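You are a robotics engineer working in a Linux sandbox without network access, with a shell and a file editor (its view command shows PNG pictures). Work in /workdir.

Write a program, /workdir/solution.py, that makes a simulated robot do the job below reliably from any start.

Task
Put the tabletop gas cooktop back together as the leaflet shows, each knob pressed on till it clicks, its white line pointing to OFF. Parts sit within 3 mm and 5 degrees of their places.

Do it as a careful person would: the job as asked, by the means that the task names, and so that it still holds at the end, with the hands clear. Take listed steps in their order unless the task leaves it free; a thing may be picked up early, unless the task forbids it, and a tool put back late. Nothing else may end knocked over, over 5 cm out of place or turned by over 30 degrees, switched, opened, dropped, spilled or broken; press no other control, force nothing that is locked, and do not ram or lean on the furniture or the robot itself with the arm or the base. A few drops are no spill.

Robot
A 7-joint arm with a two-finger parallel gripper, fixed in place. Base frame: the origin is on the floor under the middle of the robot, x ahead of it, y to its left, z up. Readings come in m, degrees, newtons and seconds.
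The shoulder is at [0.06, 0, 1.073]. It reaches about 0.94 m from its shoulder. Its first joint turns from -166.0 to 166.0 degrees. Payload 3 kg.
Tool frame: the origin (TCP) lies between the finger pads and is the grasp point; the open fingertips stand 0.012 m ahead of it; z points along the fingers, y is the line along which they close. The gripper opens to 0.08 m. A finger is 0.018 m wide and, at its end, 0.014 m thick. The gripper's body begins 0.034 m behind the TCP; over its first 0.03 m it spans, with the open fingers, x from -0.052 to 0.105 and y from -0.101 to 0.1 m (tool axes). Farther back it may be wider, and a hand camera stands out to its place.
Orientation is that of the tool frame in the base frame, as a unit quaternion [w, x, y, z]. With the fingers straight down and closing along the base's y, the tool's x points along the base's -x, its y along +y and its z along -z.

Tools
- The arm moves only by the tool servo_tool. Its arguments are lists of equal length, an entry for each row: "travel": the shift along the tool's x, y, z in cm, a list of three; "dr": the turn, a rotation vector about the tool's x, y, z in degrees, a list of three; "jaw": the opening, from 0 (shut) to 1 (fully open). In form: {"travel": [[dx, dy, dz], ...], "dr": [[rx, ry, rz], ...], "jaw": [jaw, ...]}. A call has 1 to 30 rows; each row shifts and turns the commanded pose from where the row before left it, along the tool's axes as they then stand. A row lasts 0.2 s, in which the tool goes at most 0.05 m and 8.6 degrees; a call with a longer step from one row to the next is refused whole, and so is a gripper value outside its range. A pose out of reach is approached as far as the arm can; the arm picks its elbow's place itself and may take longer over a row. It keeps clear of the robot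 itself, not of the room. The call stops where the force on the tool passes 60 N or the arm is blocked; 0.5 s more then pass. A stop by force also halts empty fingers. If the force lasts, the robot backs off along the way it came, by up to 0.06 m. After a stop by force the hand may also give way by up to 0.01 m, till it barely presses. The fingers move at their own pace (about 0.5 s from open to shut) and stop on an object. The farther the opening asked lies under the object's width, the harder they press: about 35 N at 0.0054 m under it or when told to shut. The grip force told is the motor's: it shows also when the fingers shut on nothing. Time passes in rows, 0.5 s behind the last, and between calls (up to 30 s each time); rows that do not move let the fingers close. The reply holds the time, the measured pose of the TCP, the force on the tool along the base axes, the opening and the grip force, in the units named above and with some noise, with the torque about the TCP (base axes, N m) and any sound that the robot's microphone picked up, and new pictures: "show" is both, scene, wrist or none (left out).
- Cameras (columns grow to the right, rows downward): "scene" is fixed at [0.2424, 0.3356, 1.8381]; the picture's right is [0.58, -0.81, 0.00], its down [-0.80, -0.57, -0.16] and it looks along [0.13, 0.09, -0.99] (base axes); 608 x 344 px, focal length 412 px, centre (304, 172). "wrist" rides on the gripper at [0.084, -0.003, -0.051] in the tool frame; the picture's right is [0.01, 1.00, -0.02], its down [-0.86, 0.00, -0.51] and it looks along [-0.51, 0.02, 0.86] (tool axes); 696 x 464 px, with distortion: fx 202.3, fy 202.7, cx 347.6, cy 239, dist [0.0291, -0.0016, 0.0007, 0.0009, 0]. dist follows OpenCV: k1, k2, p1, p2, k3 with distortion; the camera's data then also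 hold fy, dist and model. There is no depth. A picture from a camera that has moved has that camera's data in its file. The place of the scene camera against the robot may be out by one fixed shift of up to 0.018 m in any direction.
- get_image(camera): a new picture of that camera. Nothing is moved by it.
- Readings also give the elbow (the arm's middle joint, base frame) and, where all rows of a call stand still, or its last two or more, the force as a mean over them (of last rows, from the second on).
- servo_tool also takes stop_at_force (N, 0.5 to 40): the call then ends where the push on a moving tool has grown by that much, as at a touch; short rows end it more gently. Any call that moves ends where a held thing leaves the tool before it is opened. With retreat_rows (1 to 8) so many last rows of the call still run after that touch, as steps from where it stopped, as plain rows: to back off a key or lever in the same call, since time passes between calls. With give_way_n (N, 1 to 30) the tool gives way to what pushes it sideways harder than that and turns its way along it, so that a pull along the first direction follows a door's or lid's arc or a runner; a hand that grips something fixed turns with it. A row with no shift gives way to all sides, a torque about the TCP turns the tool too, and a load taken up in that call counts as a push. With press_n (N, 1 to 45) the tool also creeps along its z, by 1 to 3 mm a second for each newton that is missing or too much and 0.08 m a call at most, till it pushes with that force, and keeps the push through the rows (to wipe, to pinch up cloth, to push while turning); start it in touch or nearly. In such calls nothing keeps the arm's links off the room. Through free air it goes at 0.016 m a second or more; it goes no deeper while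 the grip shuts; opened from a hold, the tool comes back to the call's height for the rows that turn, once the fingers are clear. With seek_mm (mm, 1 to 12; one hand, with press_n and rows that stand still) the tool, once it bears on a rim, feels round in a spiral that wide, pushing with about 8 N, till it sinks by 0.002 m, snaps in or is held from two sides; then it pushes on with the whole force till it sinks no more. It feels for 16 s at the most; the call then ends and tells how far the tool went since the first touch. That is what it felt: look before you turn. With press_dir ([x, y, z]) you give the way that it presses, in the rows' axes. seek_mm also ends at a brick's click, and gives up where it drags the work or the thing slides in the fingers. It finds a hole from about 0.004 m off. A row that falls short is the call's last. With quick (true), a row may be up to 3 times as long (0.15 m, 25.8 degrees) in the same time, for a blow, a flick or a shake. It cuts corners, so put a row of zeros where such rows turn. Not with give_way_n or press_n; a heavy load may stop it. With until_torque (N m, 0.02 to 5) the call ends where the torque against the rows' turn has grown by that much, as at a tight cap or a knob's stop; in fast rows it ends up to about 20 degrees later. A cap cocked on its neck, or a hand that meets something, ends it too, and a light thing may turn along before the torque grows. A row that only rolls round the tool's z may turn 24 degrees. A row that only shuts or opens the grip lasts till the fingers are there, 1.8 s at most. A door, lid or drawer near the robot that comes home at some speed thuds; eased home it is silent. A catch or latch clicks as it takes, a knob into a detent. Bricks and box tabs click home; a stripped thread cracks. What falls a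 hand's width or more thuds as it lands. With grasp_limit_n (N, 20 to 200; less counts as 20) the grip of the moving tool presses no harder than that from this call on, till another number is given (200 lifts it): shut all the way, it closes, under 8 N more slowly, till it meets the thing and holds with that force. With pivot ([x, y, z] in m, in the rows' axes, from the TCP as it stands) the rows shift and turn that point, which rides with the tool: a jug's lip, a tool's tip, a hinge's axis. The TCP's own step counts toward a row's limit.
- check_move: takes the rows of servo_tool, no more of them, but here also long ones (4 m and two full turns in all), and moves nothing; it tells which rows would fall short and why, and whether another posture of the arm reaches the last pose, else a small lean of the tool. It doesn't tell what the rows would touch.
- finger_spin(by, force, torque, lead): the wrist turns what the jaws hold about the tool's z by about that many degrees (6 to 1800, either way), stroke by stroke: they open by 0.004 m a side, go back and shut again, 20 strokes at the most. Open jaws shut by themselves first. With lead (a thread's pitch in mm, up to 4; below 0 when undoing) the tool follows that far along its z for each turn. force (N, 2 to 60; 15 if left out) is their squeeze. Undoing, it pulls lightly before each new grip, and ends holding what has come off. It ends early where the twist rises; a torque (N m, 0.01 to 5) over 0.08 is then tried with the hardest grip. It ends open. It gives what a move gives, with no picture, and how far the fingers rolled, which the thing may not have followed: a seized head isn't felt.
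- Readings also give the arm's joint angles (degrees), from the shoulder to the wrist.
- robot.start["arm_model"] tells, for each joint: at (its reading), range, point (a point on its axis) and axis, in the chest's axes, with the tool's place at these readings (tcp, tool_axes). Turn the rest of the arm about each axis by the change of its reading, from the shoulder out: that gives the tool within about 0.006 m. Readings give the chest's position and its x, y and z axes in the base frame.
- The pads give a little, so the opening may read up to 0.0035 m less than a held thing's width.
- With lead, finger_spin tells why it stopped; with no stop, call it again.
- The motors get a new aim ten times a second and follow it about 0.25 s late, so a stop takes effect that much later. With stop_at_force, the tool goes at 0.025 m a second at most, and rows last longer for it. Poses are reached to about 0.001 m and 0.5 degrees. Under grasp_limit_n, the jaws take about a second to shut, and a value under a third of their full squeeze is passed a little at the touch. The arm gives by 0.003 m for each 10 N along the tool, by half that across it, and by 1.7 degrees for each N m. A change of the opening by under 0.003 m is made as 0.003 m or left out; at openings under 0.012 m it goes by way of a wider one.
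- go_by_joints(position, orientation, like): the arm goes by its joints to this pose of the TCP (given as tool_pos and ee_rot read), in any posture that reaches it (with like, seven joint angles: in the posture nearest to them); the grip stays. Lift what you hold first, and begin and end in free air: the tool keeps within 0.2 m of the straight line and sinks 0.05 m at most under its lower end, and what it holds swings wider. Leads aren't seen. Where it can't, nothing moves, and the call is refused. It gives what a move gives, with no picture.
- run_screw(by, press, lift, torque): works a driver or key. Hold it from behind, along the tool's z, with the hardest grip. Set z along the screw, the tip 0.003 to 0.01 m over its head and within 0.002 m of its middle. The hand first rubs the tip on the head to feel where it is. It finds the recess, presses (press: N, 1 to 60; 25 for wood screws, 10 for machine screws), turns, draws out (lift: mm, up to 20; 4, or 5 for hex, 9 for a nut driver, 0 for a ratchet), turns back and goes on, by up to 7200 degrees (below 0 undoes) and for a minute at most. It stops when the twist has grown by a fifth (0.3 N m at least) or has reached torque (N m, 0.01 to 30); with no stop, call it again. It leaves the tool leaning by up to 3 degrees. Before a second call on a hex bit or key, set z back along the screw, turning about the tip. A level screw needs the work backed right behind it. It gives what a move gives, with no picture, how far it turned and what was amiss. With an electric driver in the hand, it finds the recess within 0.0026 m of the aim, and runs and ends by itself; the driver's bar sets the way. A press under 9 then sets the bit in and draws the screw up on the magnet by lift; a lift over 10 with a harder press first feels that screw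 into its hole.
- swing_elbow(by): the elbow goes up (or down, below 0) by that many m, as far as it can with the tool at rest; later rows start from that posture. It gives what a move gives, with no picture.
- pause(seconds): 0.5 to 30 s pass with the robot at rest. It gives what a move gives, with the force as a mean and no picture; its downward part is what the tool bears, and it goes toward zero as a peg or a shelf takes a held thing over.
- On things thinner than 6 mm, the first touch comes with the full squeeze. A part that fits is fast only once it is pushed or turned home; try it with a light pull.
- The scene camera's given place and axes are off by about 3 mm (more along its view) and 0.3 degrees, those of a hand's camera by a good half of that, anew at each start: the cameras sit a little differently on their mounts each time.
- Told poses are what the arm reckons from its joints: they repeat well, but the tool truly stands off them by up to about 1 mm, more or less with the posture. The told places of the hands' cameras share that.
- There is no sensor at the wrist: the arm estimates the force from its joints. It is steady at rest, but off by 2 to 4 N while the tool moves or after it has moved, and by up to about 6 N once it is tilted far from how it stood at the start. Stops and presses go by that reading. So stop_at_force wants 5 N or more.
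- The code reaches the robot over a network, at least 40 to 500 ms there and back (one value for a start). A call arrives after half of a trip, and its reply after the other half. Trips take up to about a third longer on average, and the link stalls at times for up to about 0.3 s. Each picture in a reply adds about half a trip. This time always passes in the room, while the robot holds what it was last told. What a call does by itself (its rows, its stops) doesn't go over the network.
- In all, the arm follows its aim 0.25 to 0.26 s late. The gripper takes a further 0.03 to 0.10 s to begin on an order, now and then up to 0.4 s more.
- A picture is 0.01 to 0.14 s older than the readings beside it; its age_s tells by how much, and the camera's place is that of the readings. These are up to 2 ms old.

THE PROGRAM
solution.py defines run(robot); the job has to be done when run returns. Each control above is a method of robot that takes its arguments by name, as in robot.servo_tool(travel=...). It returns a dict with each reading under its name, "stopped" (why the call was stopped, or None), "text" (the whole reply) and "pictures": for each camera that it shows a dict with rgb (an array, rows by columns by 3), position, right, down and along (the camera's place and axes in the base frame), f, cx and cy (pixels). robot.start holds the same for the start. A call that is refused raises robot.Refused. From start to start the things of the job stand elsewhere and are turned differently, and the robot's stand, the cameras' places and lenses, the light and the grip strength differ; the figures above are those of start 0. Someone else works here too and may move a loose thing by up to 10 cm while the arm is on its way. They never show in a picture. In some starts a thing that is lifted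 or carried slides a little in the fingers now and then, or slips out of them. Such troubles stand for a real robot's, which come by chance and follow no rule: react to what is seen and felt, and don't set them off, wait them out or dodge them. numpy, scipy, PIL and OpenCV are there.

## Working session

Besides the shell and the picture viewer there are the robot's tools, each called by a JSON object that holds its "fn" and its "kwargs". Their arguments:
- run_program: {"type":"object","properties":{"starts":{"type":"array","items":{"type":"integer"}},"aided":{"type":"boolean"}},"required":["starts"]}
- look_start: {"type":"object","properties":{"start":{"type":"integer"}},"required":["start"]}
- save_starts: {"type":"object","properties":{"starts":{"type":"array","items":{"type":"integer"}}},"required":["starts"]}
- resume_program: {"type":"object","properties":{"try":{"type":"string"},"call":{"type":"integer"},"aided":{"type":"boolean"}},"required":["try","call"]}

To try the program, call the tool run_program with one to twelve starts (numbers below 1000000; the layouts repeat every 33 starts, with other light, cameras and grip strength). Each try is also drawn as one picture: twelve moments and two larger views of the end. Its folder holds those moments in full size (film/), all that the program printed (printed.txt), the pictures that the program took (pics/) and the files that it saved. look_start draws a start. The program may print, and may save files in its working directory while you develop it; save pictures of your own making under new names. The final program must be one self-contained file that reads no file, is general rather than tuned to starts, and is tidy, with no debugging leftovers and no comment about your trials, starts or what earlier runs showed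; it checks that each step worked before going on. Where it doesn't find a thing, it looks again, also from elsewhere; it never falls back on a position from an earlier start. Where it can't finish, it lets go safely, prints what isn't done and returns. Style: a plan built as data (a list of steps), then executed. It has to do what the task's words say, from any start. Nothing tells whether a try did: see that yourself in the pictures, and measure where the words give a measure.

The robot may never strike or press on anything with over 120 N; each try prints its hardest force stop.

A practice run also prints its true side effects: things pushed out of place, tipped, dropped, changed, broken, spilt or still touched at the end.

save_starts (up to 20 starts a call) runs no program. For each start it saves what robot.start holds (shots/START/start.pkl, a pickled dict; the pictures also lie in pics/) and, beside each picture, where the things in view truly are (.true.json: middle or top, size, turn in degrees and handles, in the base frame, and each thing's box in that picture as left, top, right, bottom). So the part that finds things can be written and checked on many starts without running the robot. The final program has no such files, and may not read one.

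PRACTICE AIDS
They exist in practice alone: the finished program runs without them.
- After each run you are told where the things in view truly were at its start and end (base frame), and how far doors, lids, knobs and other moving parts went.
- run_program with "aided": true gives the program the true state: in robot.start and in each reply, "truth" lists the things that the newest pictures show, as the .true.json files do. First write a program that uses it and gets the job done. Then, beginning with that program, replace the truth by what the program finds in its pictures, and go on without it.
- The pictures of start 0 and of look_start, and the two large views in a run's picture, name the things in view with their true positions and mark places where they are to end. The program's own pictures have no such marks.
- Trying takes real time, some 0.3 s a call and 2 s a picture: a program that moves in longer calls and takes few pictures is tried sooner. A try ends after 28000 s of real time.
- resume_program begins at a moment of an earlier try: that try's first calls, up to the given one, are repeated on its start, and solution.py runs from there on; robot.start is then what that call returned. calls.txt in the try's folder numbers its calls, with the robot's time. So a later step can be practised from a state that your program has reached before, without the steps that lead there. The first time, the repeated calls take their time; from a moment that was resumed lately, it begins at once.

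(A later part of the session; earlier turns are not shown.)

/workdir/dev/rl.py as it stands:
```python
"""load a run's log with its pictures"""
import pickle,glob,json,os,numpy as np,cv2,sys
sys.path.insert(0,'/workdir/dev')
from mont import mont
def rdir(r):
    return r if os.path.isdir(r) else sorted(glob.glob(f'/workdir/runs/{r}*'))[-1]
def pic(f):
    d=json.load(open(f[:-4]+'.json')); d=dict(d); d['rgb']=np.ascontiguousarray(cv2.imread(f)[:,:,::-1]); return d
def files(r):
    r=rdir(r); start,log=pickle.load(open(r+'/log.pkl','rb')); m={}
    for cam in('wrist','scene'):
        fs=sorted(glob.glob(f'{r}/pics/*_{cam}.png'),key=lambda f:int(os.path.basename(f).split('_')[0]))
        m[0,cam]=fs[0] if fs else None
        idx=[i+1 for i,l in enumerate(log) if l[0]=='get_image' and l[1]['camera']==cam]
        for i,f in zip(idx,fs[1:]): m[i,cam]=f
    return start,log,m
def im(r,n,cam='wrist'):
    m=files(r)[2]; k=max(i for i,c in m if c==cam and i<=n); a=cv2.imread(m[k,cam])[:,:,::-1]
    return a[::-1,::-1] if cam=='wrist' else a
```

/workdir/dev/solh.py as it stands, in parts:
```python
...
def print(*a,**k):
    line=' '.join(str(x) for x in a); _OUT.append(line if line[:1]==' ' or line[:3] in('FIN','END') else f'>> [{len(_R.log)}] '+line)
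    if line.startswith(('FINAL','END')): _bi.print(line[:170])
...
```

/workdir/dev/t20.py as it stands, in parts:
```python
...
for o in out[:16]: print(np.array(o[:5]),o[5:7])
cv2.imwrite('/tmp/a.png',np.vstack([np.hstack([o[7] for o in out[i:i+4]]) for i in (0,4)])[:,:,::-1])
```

{"fn": "save_starts", "kwargs": {"starts": [201,202,203,204,205,206,207,208,209,210,211,212,213,214,215,216,217,218,219,220]}}

```text
shots/201: start.pkl, pics/000_scene.true.json, pics/000_wrist.true.json
shots/202: start.pkl, pics/000_scene.true.json, pics/000_wrist.true.json
shots/203: start.pkl, pics/000_scene.true.json, pics/000_wrist.true.json
shots/204: start.pkl, pics/000_scene.true.json, pics/000_wrist.true.json
shots/205: start.pkl, pics/000_scene.true.json, pics/000_wrist.true.json
shots/206: start.pkl, pics/000_scene.true.json, pics/000_wrist.true.json
shots/207: start.pkl, pics/000_scene.true.json, pics/000_wrist.true.json
shots/208: start.pkl, pics/000_scene.true.json, pics/000_wrist.true.json
shots/209: start.pkl, pics/000_scene.true.json, pics/000_wrist.true.json
shots/210: start.pkl, pics/000_scene.true.json, pics/000_wrist.true.json
shots/211: start.pkl, pics/000_scene.true.json, pics/000_wrist.true.json
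shots/212: start.pkl, pics/000_scene.true.json, pics/000_wrist.true.json
shots/213: start.pkl, pics/000_scene.true.json, pics/000_wrist.true.json
shots/214: start.pkl, pics/000_scene.true.json, pics/000_wrist.true.json
shots/215: start.pkl, pics/000_scene.true.json, pics/000_wrist.true.json
shots/216: start.pkl, pics/000_scene.true.json, pics/000_wrist.true.json
shots/217: start.pkl, pics/000_scene.true.json, pics/000_wrist.true.json
shots/218: start.pkl, pics/000_scene.true.json, pics/000_wrist.true.json
shots/219: start.pkl, pics/000_scene.true.json, pics/000_wrist.true.json
shots/220: start.pkl, pics/000_scene.true.json, pics/000_wrist.true.json
```

{"fn": "save_starts", "kwargs": {"starts": [234,235,236,237,238,239,240,241,242,243,244,245,246,247,248,249,250,251,252,253]}}

```text
shots/234: start.pkl, pics/000_scene.true.json, pics/000_wrist.true.json
shots/235: start.pkl, pics/000_scene.true.json, pics/000_wrist.true.json
shots/236: start.pkl, pics/000_scene.true.json, pics/000_wrist.true.json
shots/237: start.pkl, pics/000_scene.true.json, pics/000_wrist.true.json
shots/238: start.pkl, pics/000_scene.true.json, pics/000_wrist.true.json
shots/239: start.pkl, pics/000_scene.true.json, pics/000_wrist.true.json
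shots/240: start.pkl, pics/000_scene.true.json, pics/000_wrist.true.json
shots/241: start.pkl, pics/000_scene.true.json, pics/000_wrist.true.json
shots/242: start.pkl, pics/000_scene.true.json, pics/000_wrist.true.json
shots/243: start.pkl, pics/000_scene.true.json, pics/000_wrist.true.json
shots/244: start.pkl, pics/000_scene.true.json, pics/000_wrist.true.json
shots/245: start.pkl, pics/000_scene.true.json, pics/000_wrist.true.json
shots/246: start.pkl, pics/000_scene.true.json, pics/000_wrist.true.json
shots/247: start.pkl, pics/000_scene.true.json, pics/000_wrist.true.json
shots/248: start.pkl, pics/000_scene.true.json, pics/000_wrist.true.json
shots/249: start.pkl, pics/000_scene.true.json, pics/000_wrist.true.json
shots/250: start.pkl, pics/000_scene.true.json, pics/000_wrist.true.json
shots/251: start.pkl, pics/000_scene.true.json, pics/000_wrist.true.json
shots/252: start.pkl, pics/000_scene.true.json, pics/000_wrist.true.json
shots/253: start.pkl, pics/000_scene.true.json, pics/000_wrist.true.json
```

{"fn": "save_starts", "kwargs": {"starts": [267,268,269,270,271,272,273,274,275,276,277,278,279,280,281,282,283,284,285,286]}}

```text
shots/267: start.pkl, pics/000_scene.true.json, pics/000_wrist.true.json
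shots/268: start.pkl, pics/000_scene.true.json, pics/000_wrist.true.json
shots/269: start.pkl, pics/000_scene.true.json, pics/000_wrist.true.json
shots/270: start.pkl, pics/000_scene.true.json, pics/000_wrist.true.json
shots/271: start.pkl, pics/000_scene.true.json, pics/000_wrist.true.json
shots/272: start.pkl, pics/000_scene.true.json, pics/000_wrist.true.json
shots/273: start.pkl, pics/000_scene.true.json, pics/000_wrist.true.json
shots/274: start.pkl, pics/000_scene.true.json, pics/000_wrist.true.json
shots/275: start.pkl, pics/000_scene.true.json, pics/000_wrist.true.json
shots/276: start.pkl, pics/000_scene.true.json, pics/000_wrist.true.json
shots/277: start.pkl, pics/000_scene.true.json, pics/000_wrist.true.json
shots/278: start.pkl, pics/000_scene.true.json, pics/000_wrist.true.json
shots/279: start.pkl, pics/000_scene.true.json, pics/000_wrist.true.json
shots/280: start.pkl, pics/000_scene.true.json, pics/000_wrist.true.json
shots/281: start.pkl, pics/000_scene.true.json, pics/000_wrist.true.json
shots/282: start.pkl, pics/000_scene.true.json, pics/000_wrist.true.json
shots/283: start.pkl, pics/000_scene.true.json, pics/000_wrist.true.json
shots/284: start.pkl, pics/000_scene.true.json, pics/000_wrist.true.json
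shots/285: start.pkl, pics/000_scene.true.json, pics/000_wrist.true.json
shots/286: start.pkl, pics/000_scene.true.json, pics/000_wrist.true.json
```

```bash
cd /workdir && cat > dev/t21.py <<'E'
from cs import *
R=[]
for f in glob.glob('/workdir/shots/*/pics/000_wrist.png')+glob.glob('/workdir/runs/03[126]*/pics/000_wrist.png')+glob.glob('/workdir/runs/02[01]*/pics/000_wrist.png'):
    p=pic(f); a=p['rgb'].astype(float); m=np.median(a.reshape(-1,3),0); g=a.mean(2)
    noise=np.median(np.abs(cv2.Laplacian(g,-1)))
    R.append((f.split('/')[-3][-12:].replace('_start','s'),m,np.log(m[0]/m[2]),np.log(m[1]**2/m[0]/m[2])/2,m.mean(),noise,p['f'],p['rgb']))
ims=[]
for k,name in ((2,'r/b'),(3,'g'),(4,'bright'),(5,'noise'),(6,'f')):
    R.sort(key=lambda r:r[k]); print(name,[(r[0],round(float(r[k]),2)) for r in R[:5]+[R[len(R)//2]]+R[-5:]])
    if k<6:
        for r in R[:2]+R[-2:]:
            im=np.ascontiguousarray(cv2.resize(r[7],(348,232),interpolation=cv2.INTER_AREA)[::-1,::-1]); cv2.putText(im,r[0],(5,225),0,0.7,(0,255,0),2); ims.append(im)
print(len(R))
cv2.imwrite('/tmp/a.png',np.vstack([np.hstack(ims[i:i+4]) for i in range(0,16,4)])[:,:,::-1])
E
cd dev; python t21.py
```

```text
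r/b [('166', 0.02), ('206', 0.03), ('167', 0.03), ('245', 0.04), ('149', 0.05), ('020s14', 0.23), ('249', 0.46), ('0', 0.47), ('239', 0.49), ('276', 0.5), ('036s105', 1.08)]
g [('036s105', -0.07), ('140', -0.06), ('176', -0.05), ('211', -0.03), ('240', -0.03), ('283', 0.05), ('216', 0.13), ('251', 0.13), ('11', 0.14), ('205', 0.14), ('144', 0.14)]
bright [('036s109', 103.33), ('182', 106.0), ('148', 109.33), ('270', 110.33), ('70', 112.0), ('178', 138.0), ('268', 175.67), ('71', 177.67), ('218', 178.33), ('236', 195.0), ('251', 225.0)]
noise [('237', 2.0), ('68', 2.0), ('218', 2.33), ('270', 2.33), ('34', 2.33), ('148', 4.0), ('031s67', 6.33), ('10', 6.33), ('032s80', 6.33), ('036s107', 7.0), ('202', 7.0)]
f [('031s78', 165.2), ('032s84', 166.5), ('253', 171.2), ('167', 171.7), ('33', 174.4), ('5', 215.5), ('11', 286.3), ('132', 291.0), ('036s99', 292.3), ('271', 295.3), ('205', 300.6)]
165
```

View /tmp/a.png

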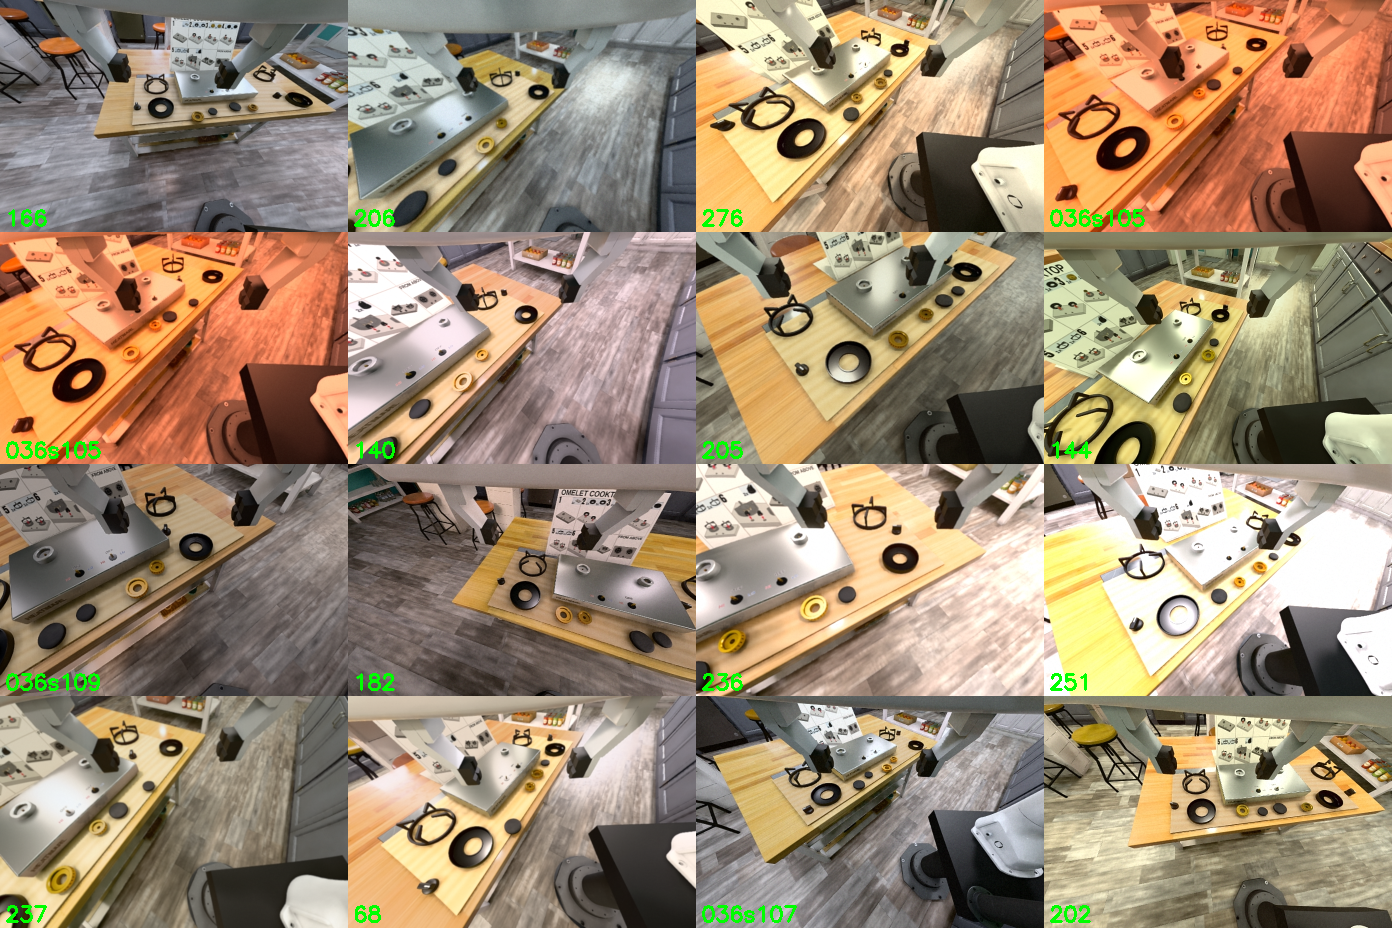

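```bash
cd /workdir && wc -l src/*.py && cat src/a_geometry.py src/b_vision.py
```

```text
  314 src/a_geometry.py
  288 src/b_vision.py
  217 src/c_world.py
  144 src/d_arm.py
  798 src/e_job.py
 1761 total
"""Puts the tabletop gas cooktop together in the order of its leaflet.

Every part is found by fitting its shape to the edges in the hand camera's pictures: where it
lies, how it sits in the fingers, and how it stands once it is put down.
Lengths are in mm, angles in degrees, and poses are 4 x 4 matrices in the base frame.
"""
import functools
import itertools
import re
from dataclasses import dataclass

import cv2
import numpy as np
from scipy.spatial.transform import Rotation


# ---------------------------------------------------------------------------- poses

UP = np.array([0.0, 0.0, 1.0])


def unit(v):
    return v / np.maximum(np.linalg.norm(v, axis=-1, keepdims=True), 1e-12)


def wrap(angle, low=-180.0):
    return (angle - low) % 360.0 + low


def direction(angle):
    return np.array([np.cos(np.radians(angle)), np.sin(np.radians(angle)), 0.0])


def bearing(v):
    return float(np.degrees(np.arctan2(v[1], v[0])))


def rotation(vector):
    return cv2.Rodrigues(np.radians(np.asarray(vector, float)))[0]


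def rotation_vector(matrix):
    return Rotation.from_matrix(matrix[:3, :3]).as_rotvec(degrees=True)


def frame(place=(0, 0, 0), yaw=0.0, tilt=(0, 0, 0)):
    pose = np.eye(4)
    pose[:3, :3] = rotation((0, 0, yaw)) @ rotation(tilt)
    pose[:3, 3] = place
    return pose


def inverse(pose):
    return np.linalg.inv(pose)


def apply(pose, points):
    return np.asarray(points, float) @ pose[:3, :3].T + pose[:3, 3]


def shifted(pose, by):
    return frame(by) @ pose


def turned(pose, vector, about):
    """The pose turned by a rotation vector about a point."""
    return frame(about, tilt=vector) @ shifted(pose, -np.asarray(about))


def lean(pose):
    """How far the pose's z is from upright."""
    return float(np.degrees(np.arccos(np.clip(pose[2, 2], -1, 1))))


def gap(a, b):
    return float(np.linalg.norm(a[:3, 3] - b[:3, 3]))


def angle_between(a, b):
    return float(np.linalg.norm(rotation_vector(inverse(a) @ b)))


def grid(*axes):
    return np.stack(np.meshgrid(*axes, indexing="ij"), -1).reshape(-1, len(axes)).astype(float)


# ---------------------------------------------------------------------------- shapes
# An edge sample is a row: point, tangent, the normals of its two faces, the way out of the
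# body, whether it shows also inside the outline, and the sign of the step in brightness.

def edge_rows(point, tangent, first, second, crease=False, sign=0, out=None):
    out = unit(first + second) if out is None else out
    columns = [np.broadcast_to(c, point.shape) for c in (point, tangent, first, second, out)]
    return np.hstack(columns + [np.tile([float(crease), sign], (len(point), 1))])


def along(a, b, spacing):
    count = max(1, round(np.linalg.norm(b - a) / spacing))
    return a + (b - a) * ((np.arange(count) + 0.5) / count)[:, None]


class Section:
    """A counter-clockwise polygon that tells quickly which points it holds."""

    def __init__(self, corners):
        self.corners = np.array(corners, float)
        sides = np.roll(self.corners, -1, 0) - self.corners
        self.normals = unit(sides[:, ::-1] * (1, -1))
        self.low = self.corners.min(0) - 1
        self.cells = np.zeros((np.ptp(self.corners, axis=0) * 4 + 9).astype(int)[::-1], np.uint8)
        cv2.fillPoly(self.cells, [np.round((self.corners - self.low) * 4).astype(np.int32)], 1)

    def holds(self, a, b):
        rows, columns = self.cells.shape
        i = np.clip((b - self.low[1]) * 4 + 0.5, 0, rows - 1).astype(np.intp)
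        j = np.clip((a - self.low[0]) * 4 + 0.5, 0, columns - 1).astype(np.intp)
        return self.cells[i, j] > 0


class Round:
    """A solid of revolution with a (radius, height) profile."""

    def __init__(self, profile, creases=(), sign=1, spacing=3.0):
        self.section = Section(profile)
        normals, rows = self.section.normals, []
        for i, (radius, height) in enumerate(self.section.corners):
            if radius > 0:
                count = int(np.clip(2 * np.pi * radius / spacing, 12, 96))
                out = np.array([direction(a) for a in np.arange(count) * 360 / count])
                faces = [out * n[0] + UP * n[1] for n in (normals[i - 1], normals[i])]
                rows.append(edge_rows(out * radius + UP * height, np.cross(UP, out),
                                      *faces, i in creases, sign))
        self.edges = np.vstack(rows)

    def holds(self, points):
        return self.section.holds(np.hypot(points[..., 0], points[..., 1]), points[..., 2])


class Slab:
    """An upright plate with bevelled edges and an (along, height) profile."""

    def __init__(self, profile, thickness, bevel, yaw=0.0, sign=1, spacing=3.0):
        self.section, self.axes = Section(profile), rotation((0, 0, yaw))
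        self.half = thickness / 2 - bevel / 2
        ahead, across = self.axes[:, 0], self.axes[:, 1]
        corners, normals = (v[:, :1] * ahead + v[:, 1:] * UP
                            for v in (self.section.corners, self.section.normals))
        mitre = normals + np.roll(normals, 1, 0)
        inset = corners - bevel * mitre / (mitre * normals).sum(1, keepdims=True)
        inner, rows = thickness / 2 - bevel, []
        for i, normal in enumerate(normals):
            j = (i + 1) % len(corners)
            tangent = unit(corners[j] - corners[i])
            for side in (across, -across):
                slope = unit(normal + side)
                rows.append(edge_rows(along(corners[i], corners[j], spacing) + side * inner,
                                      tangent, normal, slope, sign=sign))
                rows.append(edge_rows(along(inset[i], inset[j], spacing) + side * thickness / 2,
                                      tangent, slope, side, sign=sign))
            rows.append(edge_rows(corners[i] + along(-across * inner, across * inner, spacing),
                                  across, normals[i - 1], normal, sign=sign))
        self.edges = np.vstack(rows)

    def holds(self, points):
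        p = points @ self.axes
        return (np.abs(p[..., 1]) < self.half) & self.section.holds(p[..., 0], p[..., 2])


class Stripe:
    """A white rectangle painted on a level face."""

    def __init__(self, x, y, height):
        corners = np.array([(x[0], y[0], height), (x[1], y[0], height),
                            (x[1], y[1], height), (x[0], y[1], height)], float)
        self.edges = np.vstack([
            edge_rows(along(a, b, 1.5), unit(b - a), UP, UP, True, -1, np.cross(unit(b - a), UP))
            for a, b in zip(corners, np.roll(corners, -1, 0))])

    def holds(self, points):
        return np.zeros(points.shape[:-1], bool)


class Shape:
    """A rigid body made of solids. It looks the same again after `period` degrees (0: round)."""

    def __init__(self, kind, solids, period=0, colour="black"):
        self.kind, self.solids, self.period, self.colour = kind, solids, period, colour
        self.edges = np.vstack([s.edges for s in solids])
        points = self.edges[:, :3]
        radii = np.hypot(points[:, 0], points[:, 1])
        self.radius, self.height = float(radii.max()), float(points[:, 2].max())
        self.hub = UP * points[radii > self.radius - 0.5, 2].mean()     # the middle of its widest rim
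        self.middle = UP * (self.height + points[:, 2].min()) / 2
        self.extent = float(np.linalg.norm(points - self.middle, axis=1).max())

    def cloud(self):
        """Points that fill the body."""
        points = self.edges[:, :3]
        cells = grid(*[np.arange(a + 0.5, b, 1.9) for a, b in zip(points.min(0), points.max(0))])
        return np.vstack([points, cells[self.holds(cells)]])

    def holds(self, points):
        return np.any([s.holds(points) for s in self.solids], 0)

    def blocks(self, starts, ways):
        """Which rays meet the body."""
        offset = self.middle - starts
        nearest = (offset * ways).sum(1)
        chord = self.extent ** 2 - (offset ** 2).sum(1) + nearest ** 2
        met = np.zeros(len(starts), bool)
        near = np.flatnonzero((chord > 0) & (nearest + np.sqrt(np.abs(chord)) > 0))
        if len(near):
            half = np.sqrt(chord[near])
            depths = np.linspace(np.maximum(nearest[near] - half, 0), nearest[near] + half,
                                 int(np.clip(self.extent, 24, 64)), axis=1)
            met[near] = self.holds(starts[near, None] + ways[near, None] * depths[..., None]).any(1)
        return met


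class Assembly:
    """Shapes that move as one with the cooktop, as (shape, pose) pairs in its frame."""
    colour, middle = "steel", np.zeros(3)

    def __init__(self, members):
        self.members, edges = members, []
        for shape, pose in members:
            rows = shape.edges.copy()
            rows[:, :15] = (rows[:, :15].reshape(-1, 5, 3) @ pose[:3, :3].T).reshape(-1, 15)
            rows[:, :3] += pose[:3, 3]
            edges.append(rows[(rows[:, 2] > MIRRORED) | (shape.kind == "fitting")])
        self.kind, self.edges = "fitting", np.vstack(edges)

    def blocks(self, starts, ways):
        return np.any([shape.blocks(apply(inverse(pose), starts), ways @ pose[:3, :3])
                       for shape, pose in self.members], 0)


def drip_bowl(outer, hole):
    return Shape("bowl", [Round([
        (hole + 1.1, 0), (outer - 0.7, 0), (outer, 0.7), (outer, 17.3), (outer - 0.8, 18.1),
        (outer - 3, 18.1), (outer - 3, 3), (hole + 3, 3), (hole + 3, 8), (hole, 8), (hole, 1.1)], spacing=4)])


def burner_head(outer):
    return Shape("head", [Round([
        (outer - 16.4, 0), (outer - 12, 0), (outer - 12, 8.3), (outer, 8.3), (outer, 20),
        (outer - 5.05, 20), (outer - 6.6, 18.5), (outer - 6.6, 13), (outer - 16.4, 13)],
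        creases=(0, 1, 4, 5, 6, 8), sign=0)], colour="brass")


def burner_cap(outer):
    return Shape("cap", [Round([
        (0, 0), (outer - 8.5, 0), (outer - 8.5, 5.8), (outer, 5.8), (outer, 13.6), (outer - 2, 15.1),
        (0, 15.9)], spacing=2)], colour="dark")


def pan_support(outer, tip):
    inner = outer - 7.2
    ring = Round([(inner + 1.6, 0), (outer, 0), (outer, 12.2), (outer - 0.8, 13),
                  (inner + 0.8, 13), (inner, 12.2), (inner, 1.6)], spacing=4)
    prong = [(inner + 1.3, 11), (outer, 11), (outer, 48.4), (outer - 3.6, 52), (tip + 1, 52),
             (tip, 51), (tip, 45.4), (outer - 8.8, 40.1)]
    return Shape("support", [ring] + [Slab(prong, 7.1, 0.7, yaw, spacing=5)
                                      for yaw in (45, 135, 225, 315)], period=90)


def control_knob():
    skirt = Round([(0, 0), (16.9, 0), (17.3, 0.4), (16.5, 9.3), (14.9, 11.1), (0, 11.1)], spacing=2)
    bar = Slab([(-15.8, 8), (15.8, 8), (15.8, 24.3), (13.9, 26.2), (-13.9, 26.2), (-15.8, 24.3)],
               12.9, 1.9, 90, spacing=2)
    return Shape("knob", [skirt, bar, Stripe((-1.35, 1.35), (1.9, 14.65), 26.6)], period=360)


def burner_cup(outer):
    return Shape("fitting", [Round([
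        (outer - 8.7, 0), (outer, 0), (outer, 14.6), (outer - 1.4, 16.2), (outer - 7.4, 16.2),
        (outer - 8.7, 14.6)], creases=(2, 3, 4, 5), sign=0, spacing=4)], colour="steel")


# The cooktop's frame: origin in the middle of its plate, x to the right, y to the back (OFF).
LARGE_BURNER, SMALL_BURNER = (-105, 30), (115, 30)
LEFT_STEM, RIGHT_STEM = (-45, -88), (45, -88)
PLATE = np.array([210.0, 120.0])                    # half sizes
BOARD, BOARD_MIDDLE = np.array([450.0, 175.0]), np.array([0.0, -42.0])
BOARD_LEVEL, TABLE_LEVEL, TABLE_FRONT = -50.0, -58.0, -265.0
MIRRORED = 5.0      # up to this height, what stands on the plate runs on into its mirror image

HOUSING = Shape("fitting", [Slab([(-210, -3.5), (210, -3.5), (210, -3), (207, 0), (-207, 0),
                                  (-210, -3)], 236, 0.1, sign=0, spacing=12)], colour="steel")
COLLAR = Shape("fitting", [Round([(0, 0), (11.55, 0), (11.55, 2), (0, 2)], spacing=1.5)])
STEM = Shape("fitting", [Round([(0, 2), (3, 2), (3, 12.5), (1.8, 15), (0, 15)], sign=0)], colour="steel")
FITTINGS = Assembly([(shape, frame((*at, 0))) for shape, at in [
    (burner_cup(26.9), LARGE_BURNER), (burner_cup(19.9), SMALL_BURNER),
    *itertools.product((COLLAR, STEM), (LEFT_STEM, RIGHT_STEM))]])
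LARGE_BOWL, SMALL_BOWL = drip_bowl(63.9, 28.1), drip_bowl(53.9, 21.1)
LARGE_HEAD, SMALL_HEAD = burner_head(28.55), burner_head(21.55)
LARGE_CAP, SMALL_CAP = burner_cap(29), burner_cap(22)
LARGE_SUPPORT, SMALL_SUPPORT = pan_support(72.5, 25.1), pan_support(62.5, 18.1)
KNOB = control_knob()
LEAFLET = Shape("leaflet", [Slab([(0, 3), (5, 0), (153, 262), (148, 265)], 420, 0.1, 90, sign=0, spacing=8)],
                colour="white")


def hand_boxes(opening):
    """The fingers, the gripper's body and its camera, as (low, high) corners in the tool frame."""
    w = opening / 2
    finger = [((-9, w, -6), (9, w + 14.5, 12)), ((-9.5, w + 6, -14), (9.5, w + 21, -6)),
              ((-11, w + 7, -34), (11, w + 27, -14))]
    other = [((a[0], -b[1], a[2]), (b[0], -a[1], b[2])) for a, b in finger]
    body = [((-24, -101, -64), (24, 101, -34)), ((-52, -101, -90), (45, 101, -48)),
            ((24, -22, -90), (105, 22, -34))]
    return np.array(finger + other + body, float)


# ---------------------------------------------------------------------------- seeing

GAMMA = 2.2     # an edge lies where the light, not the picture's value, changes fastest


class View:
    """A picture with its camera and, for the hand camera, the hand that is in the way."""

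    def __init__(self, picture, tool=None, opening=80.0, correction=np.eye(4)):
        u, _, vt = np.linalg.svd(np.array([picture[k] for k in ("right", "down", "along")]).T)
        self.told = frame(np.array(picture["position"]) * 1000)
        self.told[:3, :3] = u @ vt
        self.camera = self.told @ correction
        self.focal = np.array([picture["f"], picture.get("fy", picture["f"])])
        self.centre = np.array([picture["cx"], picture["cy"]])
        self.distortion = picture.get("dist", np.zeros(5))
        light = np.asarray(picture["rgb"], np.float32) ** GAMMA
        self.image = cv2.GaussianBlur(light, (0, 0), 0.6) ** (1 / GAMMA)
        self.tool, self.opening = tool, opening

    @property
    def eye(self):
        return self.camera[:3, 3]

    def project(self, points):
        q = (points - self.eye) @ self.camera[:3, :3]
        depth = np.maximum(q[..., 2], 1e-3)
        x, y = q[..., 0] / depth, q[..., 1] / depth
        k1, k2, p1, p2, k3 = self.distortion
        r2 = np.minimum(x * x + y * y, 6.0)
        gain = 1 + r2 * (k1 + r2 * (k2 + r2 * k3))
        return np.stack([x * gain + 2 * p1 * x * y + p2 * (r2 + 2 * x * x),
                         y * gain + 2 * p2 * x * y + p1 * (r2 + 2 * y * y)], -1) * self.focal + self.centre

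    def sample(self, pixels):
        """Colours at a two-dimensional array of pixels."""
        return cv2.remap(self.image, np.clip(pixels, -1e4, 1e4).astype(np.float32), None,
                         cv2.INTER_LINEAR, borderMode=cv2.BORDER_REPLICATE)

    def shows(self, points, margin=2.5):
        """Which points are in the picture and neither behind nor before the hand."""
        pixels = self.project(points)
        seen = ((pixels > 4) & (pixels < np.array(self.image.shape[1::-1]) - 5)).all(-1)
        if self.tool is not None:
            to_tool = inverse(self.tool)
            eye = apply(to_tool, self.eye)
            ways = apply(to_tool, points) - eye + 1e-9
            for low, high in hand_boxes(self.opening)[:7]:
                a, b = (low - margin - eye) / ways, (high + margin - eye) / ways
                seen &= np.minimum(a, b).max(-1) > np.maximum(a, b).min(-1)
        return seen

    def pixel_size(self, point):
        return float(np.linalg.norm(point - self.eye) / self.focal[0])

    def plan(self, pose, half, cell):
        """The picture as seen from straight above on the pose's xy plane, and where it is valid."""
        xs, ys = (np.arange(-h, h + cell / 2, cell) for h in half)
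        points = apply(pose, grid(xs, ys, [0])).reshape(len(xs), len(ys), 3)
        return points, self.sample(self.project(points)), self.shows(points)


@dataclass
class Trace:
    """The edges of a body that a view should show."""
    rows: np.ndarray        # the edge samples, in the body's frame
    signs: np.ndarray       # +1 where it is brighter outside, -1 inside, 0 either
    share: float            # the part of the edges that nothing else hides

    def pixels(self, view, pose):
        """Points in the room, their pixels and the edges' outward normals in the picture."""
        points = apply(pose, self.rows[:, :3])
        pixels = view.project(points)
        tangents, outs = (view.project(points + self.rows[:, k:k + 3] @ pose[:3, :3].T * 0.1) - pixels
                          for k in (3, 12))
        normals = unit(tangents)[:, ::-1] * (1, -1)
        return points, pixels, normals * np.where((normals * outs).sum(1) < 0, -1, 1)[:, None]


def trace(shape, pose, view, others=(), most=None):
    """The visible edges of a shape; `others` are (shape, pose) pairs that may hide or back it."""
    rows = shape.edges
    eye = apply(inverse(pose), view.eye)
    ways = unit(eye - rows[:, :3])
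    first, second = (rows[:, 6:9] * ways).sum(1), (rows[:, 9:12] * ways).sum(1)
    keep = np.flatnonzero((first * second < 0) | ((rows[:, 15] > 0) & (np.minimum(first, second) > 0.05)))
    if most:
        keep = keep[::max(1, len(keep) // most)]
    rows, ways = rows[keep], ways[keep]
    starts = rows[:, :3] + unit(rows[:, 6:9] + rows[:, 9:12]) * 0.6
    beside = starts + unit(rows[:, 12:15] - ways * (rows[:, 12:15] * ways).sum(1, keepdims=True))
    keep = ~shape.blocks(starts, ways)
    backed = np.flatnonzero(keep & (rows[:, 16] > 0))
    keep[backed] = ~shape.blocks(beside[backed], -ways[backed])
    rows, outside, inside = rows[keep], apply(pose, beside[keep]), apply(pose, (3 * starts - 2 * beside)[keep])
    keep, signs, outline = view.shows(outside), rows[:, 16].copy(), rows[:, 16] > 0
    for other, other_pose in others:
        to_other = inverse(other_pose)
        starts = apply(to_other, outside)
        ways = unit(apply(to_other, view.eye) - starts)
        if other is HOUSING:
            on_plate = (np.abs(starts - ways * starts[:, 2:] / ways[:, 2:])[:, :2] < PLATE).all(1)
            keep &= ~on_plate | (starts[:, 2] > MIRRORED) | (shape.kind == "fitting")
            continue
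        keep &= ~other.blocks(starts + 2 * ways, ways)
        backed = other.blocks(starts, -ways) & outline
        signs[backed] = 0
        if shape.colour == "black" and other.colour in ("black", "dark"):
            keep &= ~backed & ~(other.blocks(apply(to_other, inside), -ways) & outline)
    return Trace(rows[keep], signs[keep], float(keep.mean()) if len(keep) else 0.0)


def step_size(step, signs):
    return np.where(signs == 0, np.linalg.norm(step, axis=-1) / np.sqrt(3), step.mean(-1) * signs)


def contrast(inside, outside, signs):
    """The step in colour across edges, relative to their brightness."""
    return step_size(outside - inside, signs) / ((inside + outside).mean(-1) / 2 + 30)


def find_edges(view, pixels, normals, signs, reach):
    """How far along each normal the clearest edge lies, and its contrast."""
    steps = np.arange(-reach - 1.25, reach + 1.3, 0.25)
    colours = view.sample(pixels[:, None] + normals[:, None] * steps[:, None])
    strength = contrast(colours[:, :-6], colours[:, 6:], signs[:, None])
    light = colours ** GAMMA
    slope = step_size(light[:, 6:] - light[:, :-6], signs[:, None])
    steps, each = steps[3:-3], np.arange(len(pixels))
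    middle = slope[:, 2:-2]
    peaks = (middle >= slope[:, 1:-3]) & (middle >= slope[:, 3:-1])
    best = np.argmax(peaks * strength[:, 2:-2] * np.exp(-0.5 * (steps[2:-2] / reach) ** 2), 1) + 2
    a, b, c = slope[each, best - 2], slope[each, best], slope[each, best + 2]
    offsets = steps[best] + 0.25 * np.clip((a - c) / np.minimum(a - 2 * b + c, -1e-6), -1, 1)
    return offsets, strength[each, best] * peaks[each, best - 2]


def edge_equations(edges, pose, view, reach, pivot):
    """Weighted rows of the misfit: its slopes by the body's and the camera's shift and turn."""
    points, pixels, normals = edges.pixels(view, pose)
    offsets, strength = find_edges(view, pixels, normals, edges.signs, reach)
    pull = np.stack([((view.project(points + axis * 0.1) - pixels) * normals).sum(1) * 10
                     for axis in np.eye(3)], 1)
    axes, degree = view.camera[:3, :3], np.radians(1)
    slopes = np.hstack([pull, np.cross(points - pivot, pull) * degree,
                        -pull @ axes, -np.cross(points - view.eye, pull) @ axes * degree])
    weights = np.clip((strength - 0.03) / 0.15, 0, 1) * min(1.0, 80 / len(points)) / 0.4 ** 2
    return slopes, offsets, weights


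def fit(shapes, guess, views, spread, others=(), axes=np.eye(3), pivot=None, prior=None,
        reaches=(5, 4, 3, 2, 1.5, 1.5), camera_spread=None):
    """The pose at which the shapes' edges lie best on those in the views.

    `spread` tells how far it may lie from `prior`, in shifts and turns along `axes`.
    With `camera_spread` the views' common camera error is solved for too, and applied to them.
    """
    pose, prior = guess, guess if prior is None else prior
    pivot = apply(inverse(prior), apply(prior, shapes[0].middle) if pivot is None else pivot)
    to_axes = np.kron(np.eye(2), axes.T)
    stiffness = np.zeros((12, 12))
    stiffness[:6, :6] = to_axes.T @ np.diag(1 / np.square(spread)) @ to_axes
    stiffness[6:, 6:] = np.diag(1 / np.square(camera_spread or [1e-4] * 6))
    for turn, reach in enumerate(reaches):
        if turn % 2 == 0:
            traces = [(trace(s, pose, v, others), v) for v in views for s in shapes]
            traces = [(t, v) for t, v in traces if len(t.rows) > 3]
        if not traces:
            break
        centre = apply(pose, pivot)
        slopes, offsets, weights = map(np.concatenate, zip(*[
            edge_equations(t, pose, v, reach, centre) for t, v in traces]))
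        correction = inverse(views[0].told) @ views[0].camera if camera_spread else np.eye(4)
        so_far = np.r_[centre - apply(prior, pivot), rotation_vector(pose @ inverse(prior)),
                       correction[:3, 3], rotation_vector(correction)]
        step = np.zeros(12)
        for scale in np.array([1.0, 0.5, 0.3, 0.25]) * reach:
            weighted = slopes.T * weights / (1 + ((offsets - slopes @ step) / scale) ** 2) ** 2
            step = np.linalg.solve(weighted @ slopes + stiffness, weighted @ offsets - stiffness @ so_far)
        pose = shifted(turned(pose, step[3:6], centre), step[:3])
        if camera_spread:
            for view in views:
                view.camera = view.camera @ frame(step[6:9], tilt=step[9:])
    return pose


def agreement(shape, pose, views, others=()):
    """The part of the shape's visible edges that the views bear out; 0 if too few are visible."""
    hits, share = [], 0.0
    for view in views:
        edges = trace(shape, pose, view, others)
        if len(edges.rows) > 8:
            _, pixels, normals = edges.pixels(view, pose)
            offsets, strength = find_edges(view, pixels, normals, edges.signs, 1.5)
            needed = np.where(edges.signs > 0, 0.2, 0.07)
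            hits.append(np.clip(2 - np.abs(offsets) / 0.6, 0, 1) * np.clip(strength / needed, 0, 1) ** 2)
            share += edges.share
    return float(np.concatenate(hits).mean() * min(1.0, share / 0.35)) if hits else 0.0


def distinctness(shape, pose, view, others=()):
    """Less than 1 where a view shows only a short arc, or straight lines in a colour like the wood's."""
    edges = trace(shape, pose, view, others)
    normals = edges.pixels(view, pose)[2]
    roundness = np.linalg.eigvalsh(normals.T @ normals / max(len(normals), 1))[0]
    return float(min(1.0, edges.share / 0.7, roundness / 0.15 if shape.colour == "brass" else 1.0))


def best_starts(shape, poses, shifts, view, cell, others=(), count=3):
    """Of the poses, each moved by each shift, the few whose edges show most contrast."""
    found = []
    for pose in poses:
        edges = trace(shape, pose, view, others, most=110)
        if len(edges.rows) < 8:
            continue
        points, _, normals = edges.pixels(view, pose)
        pixels = view.project(points + shifts[:, None])
        across = normals * max(1.2, 0.7 * cell / view.pixel_size(pose[:3, 3]))
        steps = contrast(view.sample(pixels - across), view.sample(pixels + across), edges.signs)
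        scores = np.clip(steps / np.where(edges.signs > 0, 0.7, 0.35), -0.5, 1).mean(1)
        found.append((scores.max() * min(1.0, edges.share / 0.35), shifted(pose, shifts[scores.argmax()])))
    return [pose for _, pose in sorted(found, key=lambda f: -f[0])[:count]]


def peaks(score, count, apart):
    """Indices of the highest separate maxima of a map."""
    top = (score >= cv2.dilate(score, np.ones((apart, apart), np.uint8))) & (score > 0)
    found = np.argwhere(top)
    return [tuple(i) for i in found[np.argsort(-score[top])[:count]]]


def cooktop_guesses(view, centre, levels):
    """Poses at which a bare metal rectangle of the plate's size is surrounded by wood."""
    cell, found = 6.0, []
    a, b = (PLATE / cell).astype(int)
    for level in levels:
        points, colours, valid = view.plan(frame((*centre[:2], level)), (900, 900), cell)
        wood = np.clip((colours[..., 0] - colours[..., 2]) / (colours.sum(-1) + 30) / 0.15, 0, 1)
        layers = np.dstack([wood, np.minimum(colours.mean(-1) / 70, 1)]) * valid[..., None]
        layers = np.dstack([layers[..., 0], layers[..., 1] * (1 - layers[..., 0])]).astype(np.float32)
        middle = (np.array(wood.shape) - 1) / 2
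        for yaw in range(0, 180, 4):
            warp = cv2.getRotationMatrix2D(tuple(middle), -yaw, 1)
            wood, metal = cv2.split(cv2.warpAffine(layers, warp, valid.shape))
            ends, sides = (cv2.blur(wood - metal, size) for size in ((2 * b, 3), (3, 2 * a)))
            score = 2 * cv2.blur(metal, (2 * b, 2 * a))
            for sign in (-1, 1):
                score += (np.roll(ends, sign * (a + 2), 0) - np.roll(ends, sign * (a - 2), 0)) / 2
                score += (np.roll(sides, sign * (b + 2), 1) - np.roll(sides, sign * (b - 2), 1)) / 4
            for index in peaks(score, 2, 15):
                pose = frame((*centre[:2], level), yaw) @ frame((*(index - middle) * cell, 0))
                found.append((score[index], pose))
    guesses = []
    for _, pose in sorted(found, key=lambda f: -f[0]):
        if all(gap(pose, g) > 45 for g in guesses):
            guesses.append(pose)
    return [g @ frame(yaw=flip) for g in guesses[:4] for flip in (0, 180)]


LEVEL = (20, 20, 10, 0.01, 0.01, 10)        # spread of a pose that is known to be level


def find_cooktop(view, centre, assembly, levels=(780, 800, 820)):
    """The likeliest pose of the cooktop, with the assembly on it, and how well a view agrees."""
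    best = (0.0, frame(centre))
    for guess in cooktop_guesses(view, centre, levels):
        poses = [guess @ frame((0, 0, z), yaw) for z in (-12, 0, 12) for yaw in (-3, -1, 1, 3)]
        steps = np.arange(-30, 31, 3)
        for start in best_starts(assembly, poses, grid(steps, steps, [0]), view, 3, count=2):
            pose = fit([assembly, HOUSING], start, [view], LEVEL)
            score = agreement(assembly, pose, [view]) * agreement(HOUSING, pose, [view])
            best = max(best, (np.sqrt(score), pose), key=lambda b: b[0])
    return best


def find_leaflet(views, cooktop):
    """The pose of the leaflet behind the cooktop or, where views don't show it, the worst that it may have."""
    others = [(HOUSING, cooktop)]
    poses = [cooktop @ frame((x, y, TABLE_LEVEL), yaw)
             for x, y, yaw in grid(range(-120, 121, 60), (165, 190, 215), range(-14, 15, 2))]
    shifts = grid(range(-30, 31, 4), range(-12, 13, 4), [0]) @ cooktop[:3, :3].T
    fits = [fit([LEAFLET], start, views, (9, 9, 0.01, 0.01, 0.01, 3), others)
            for view in views for start in best_starts(LEAFLET, poses, shifts, view, 4, others, 6)]
    score, pose = max(((agreement(LEAFLET, pose, views, others), pose) for pose in fits), key=lambda f: f[0],
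                      default=(0.0, None))
    return [pose] if score > 0.6 else [cooktop @ frame((x, 145, TABLE_LEVEL)) for x in (-110, 110)]
```

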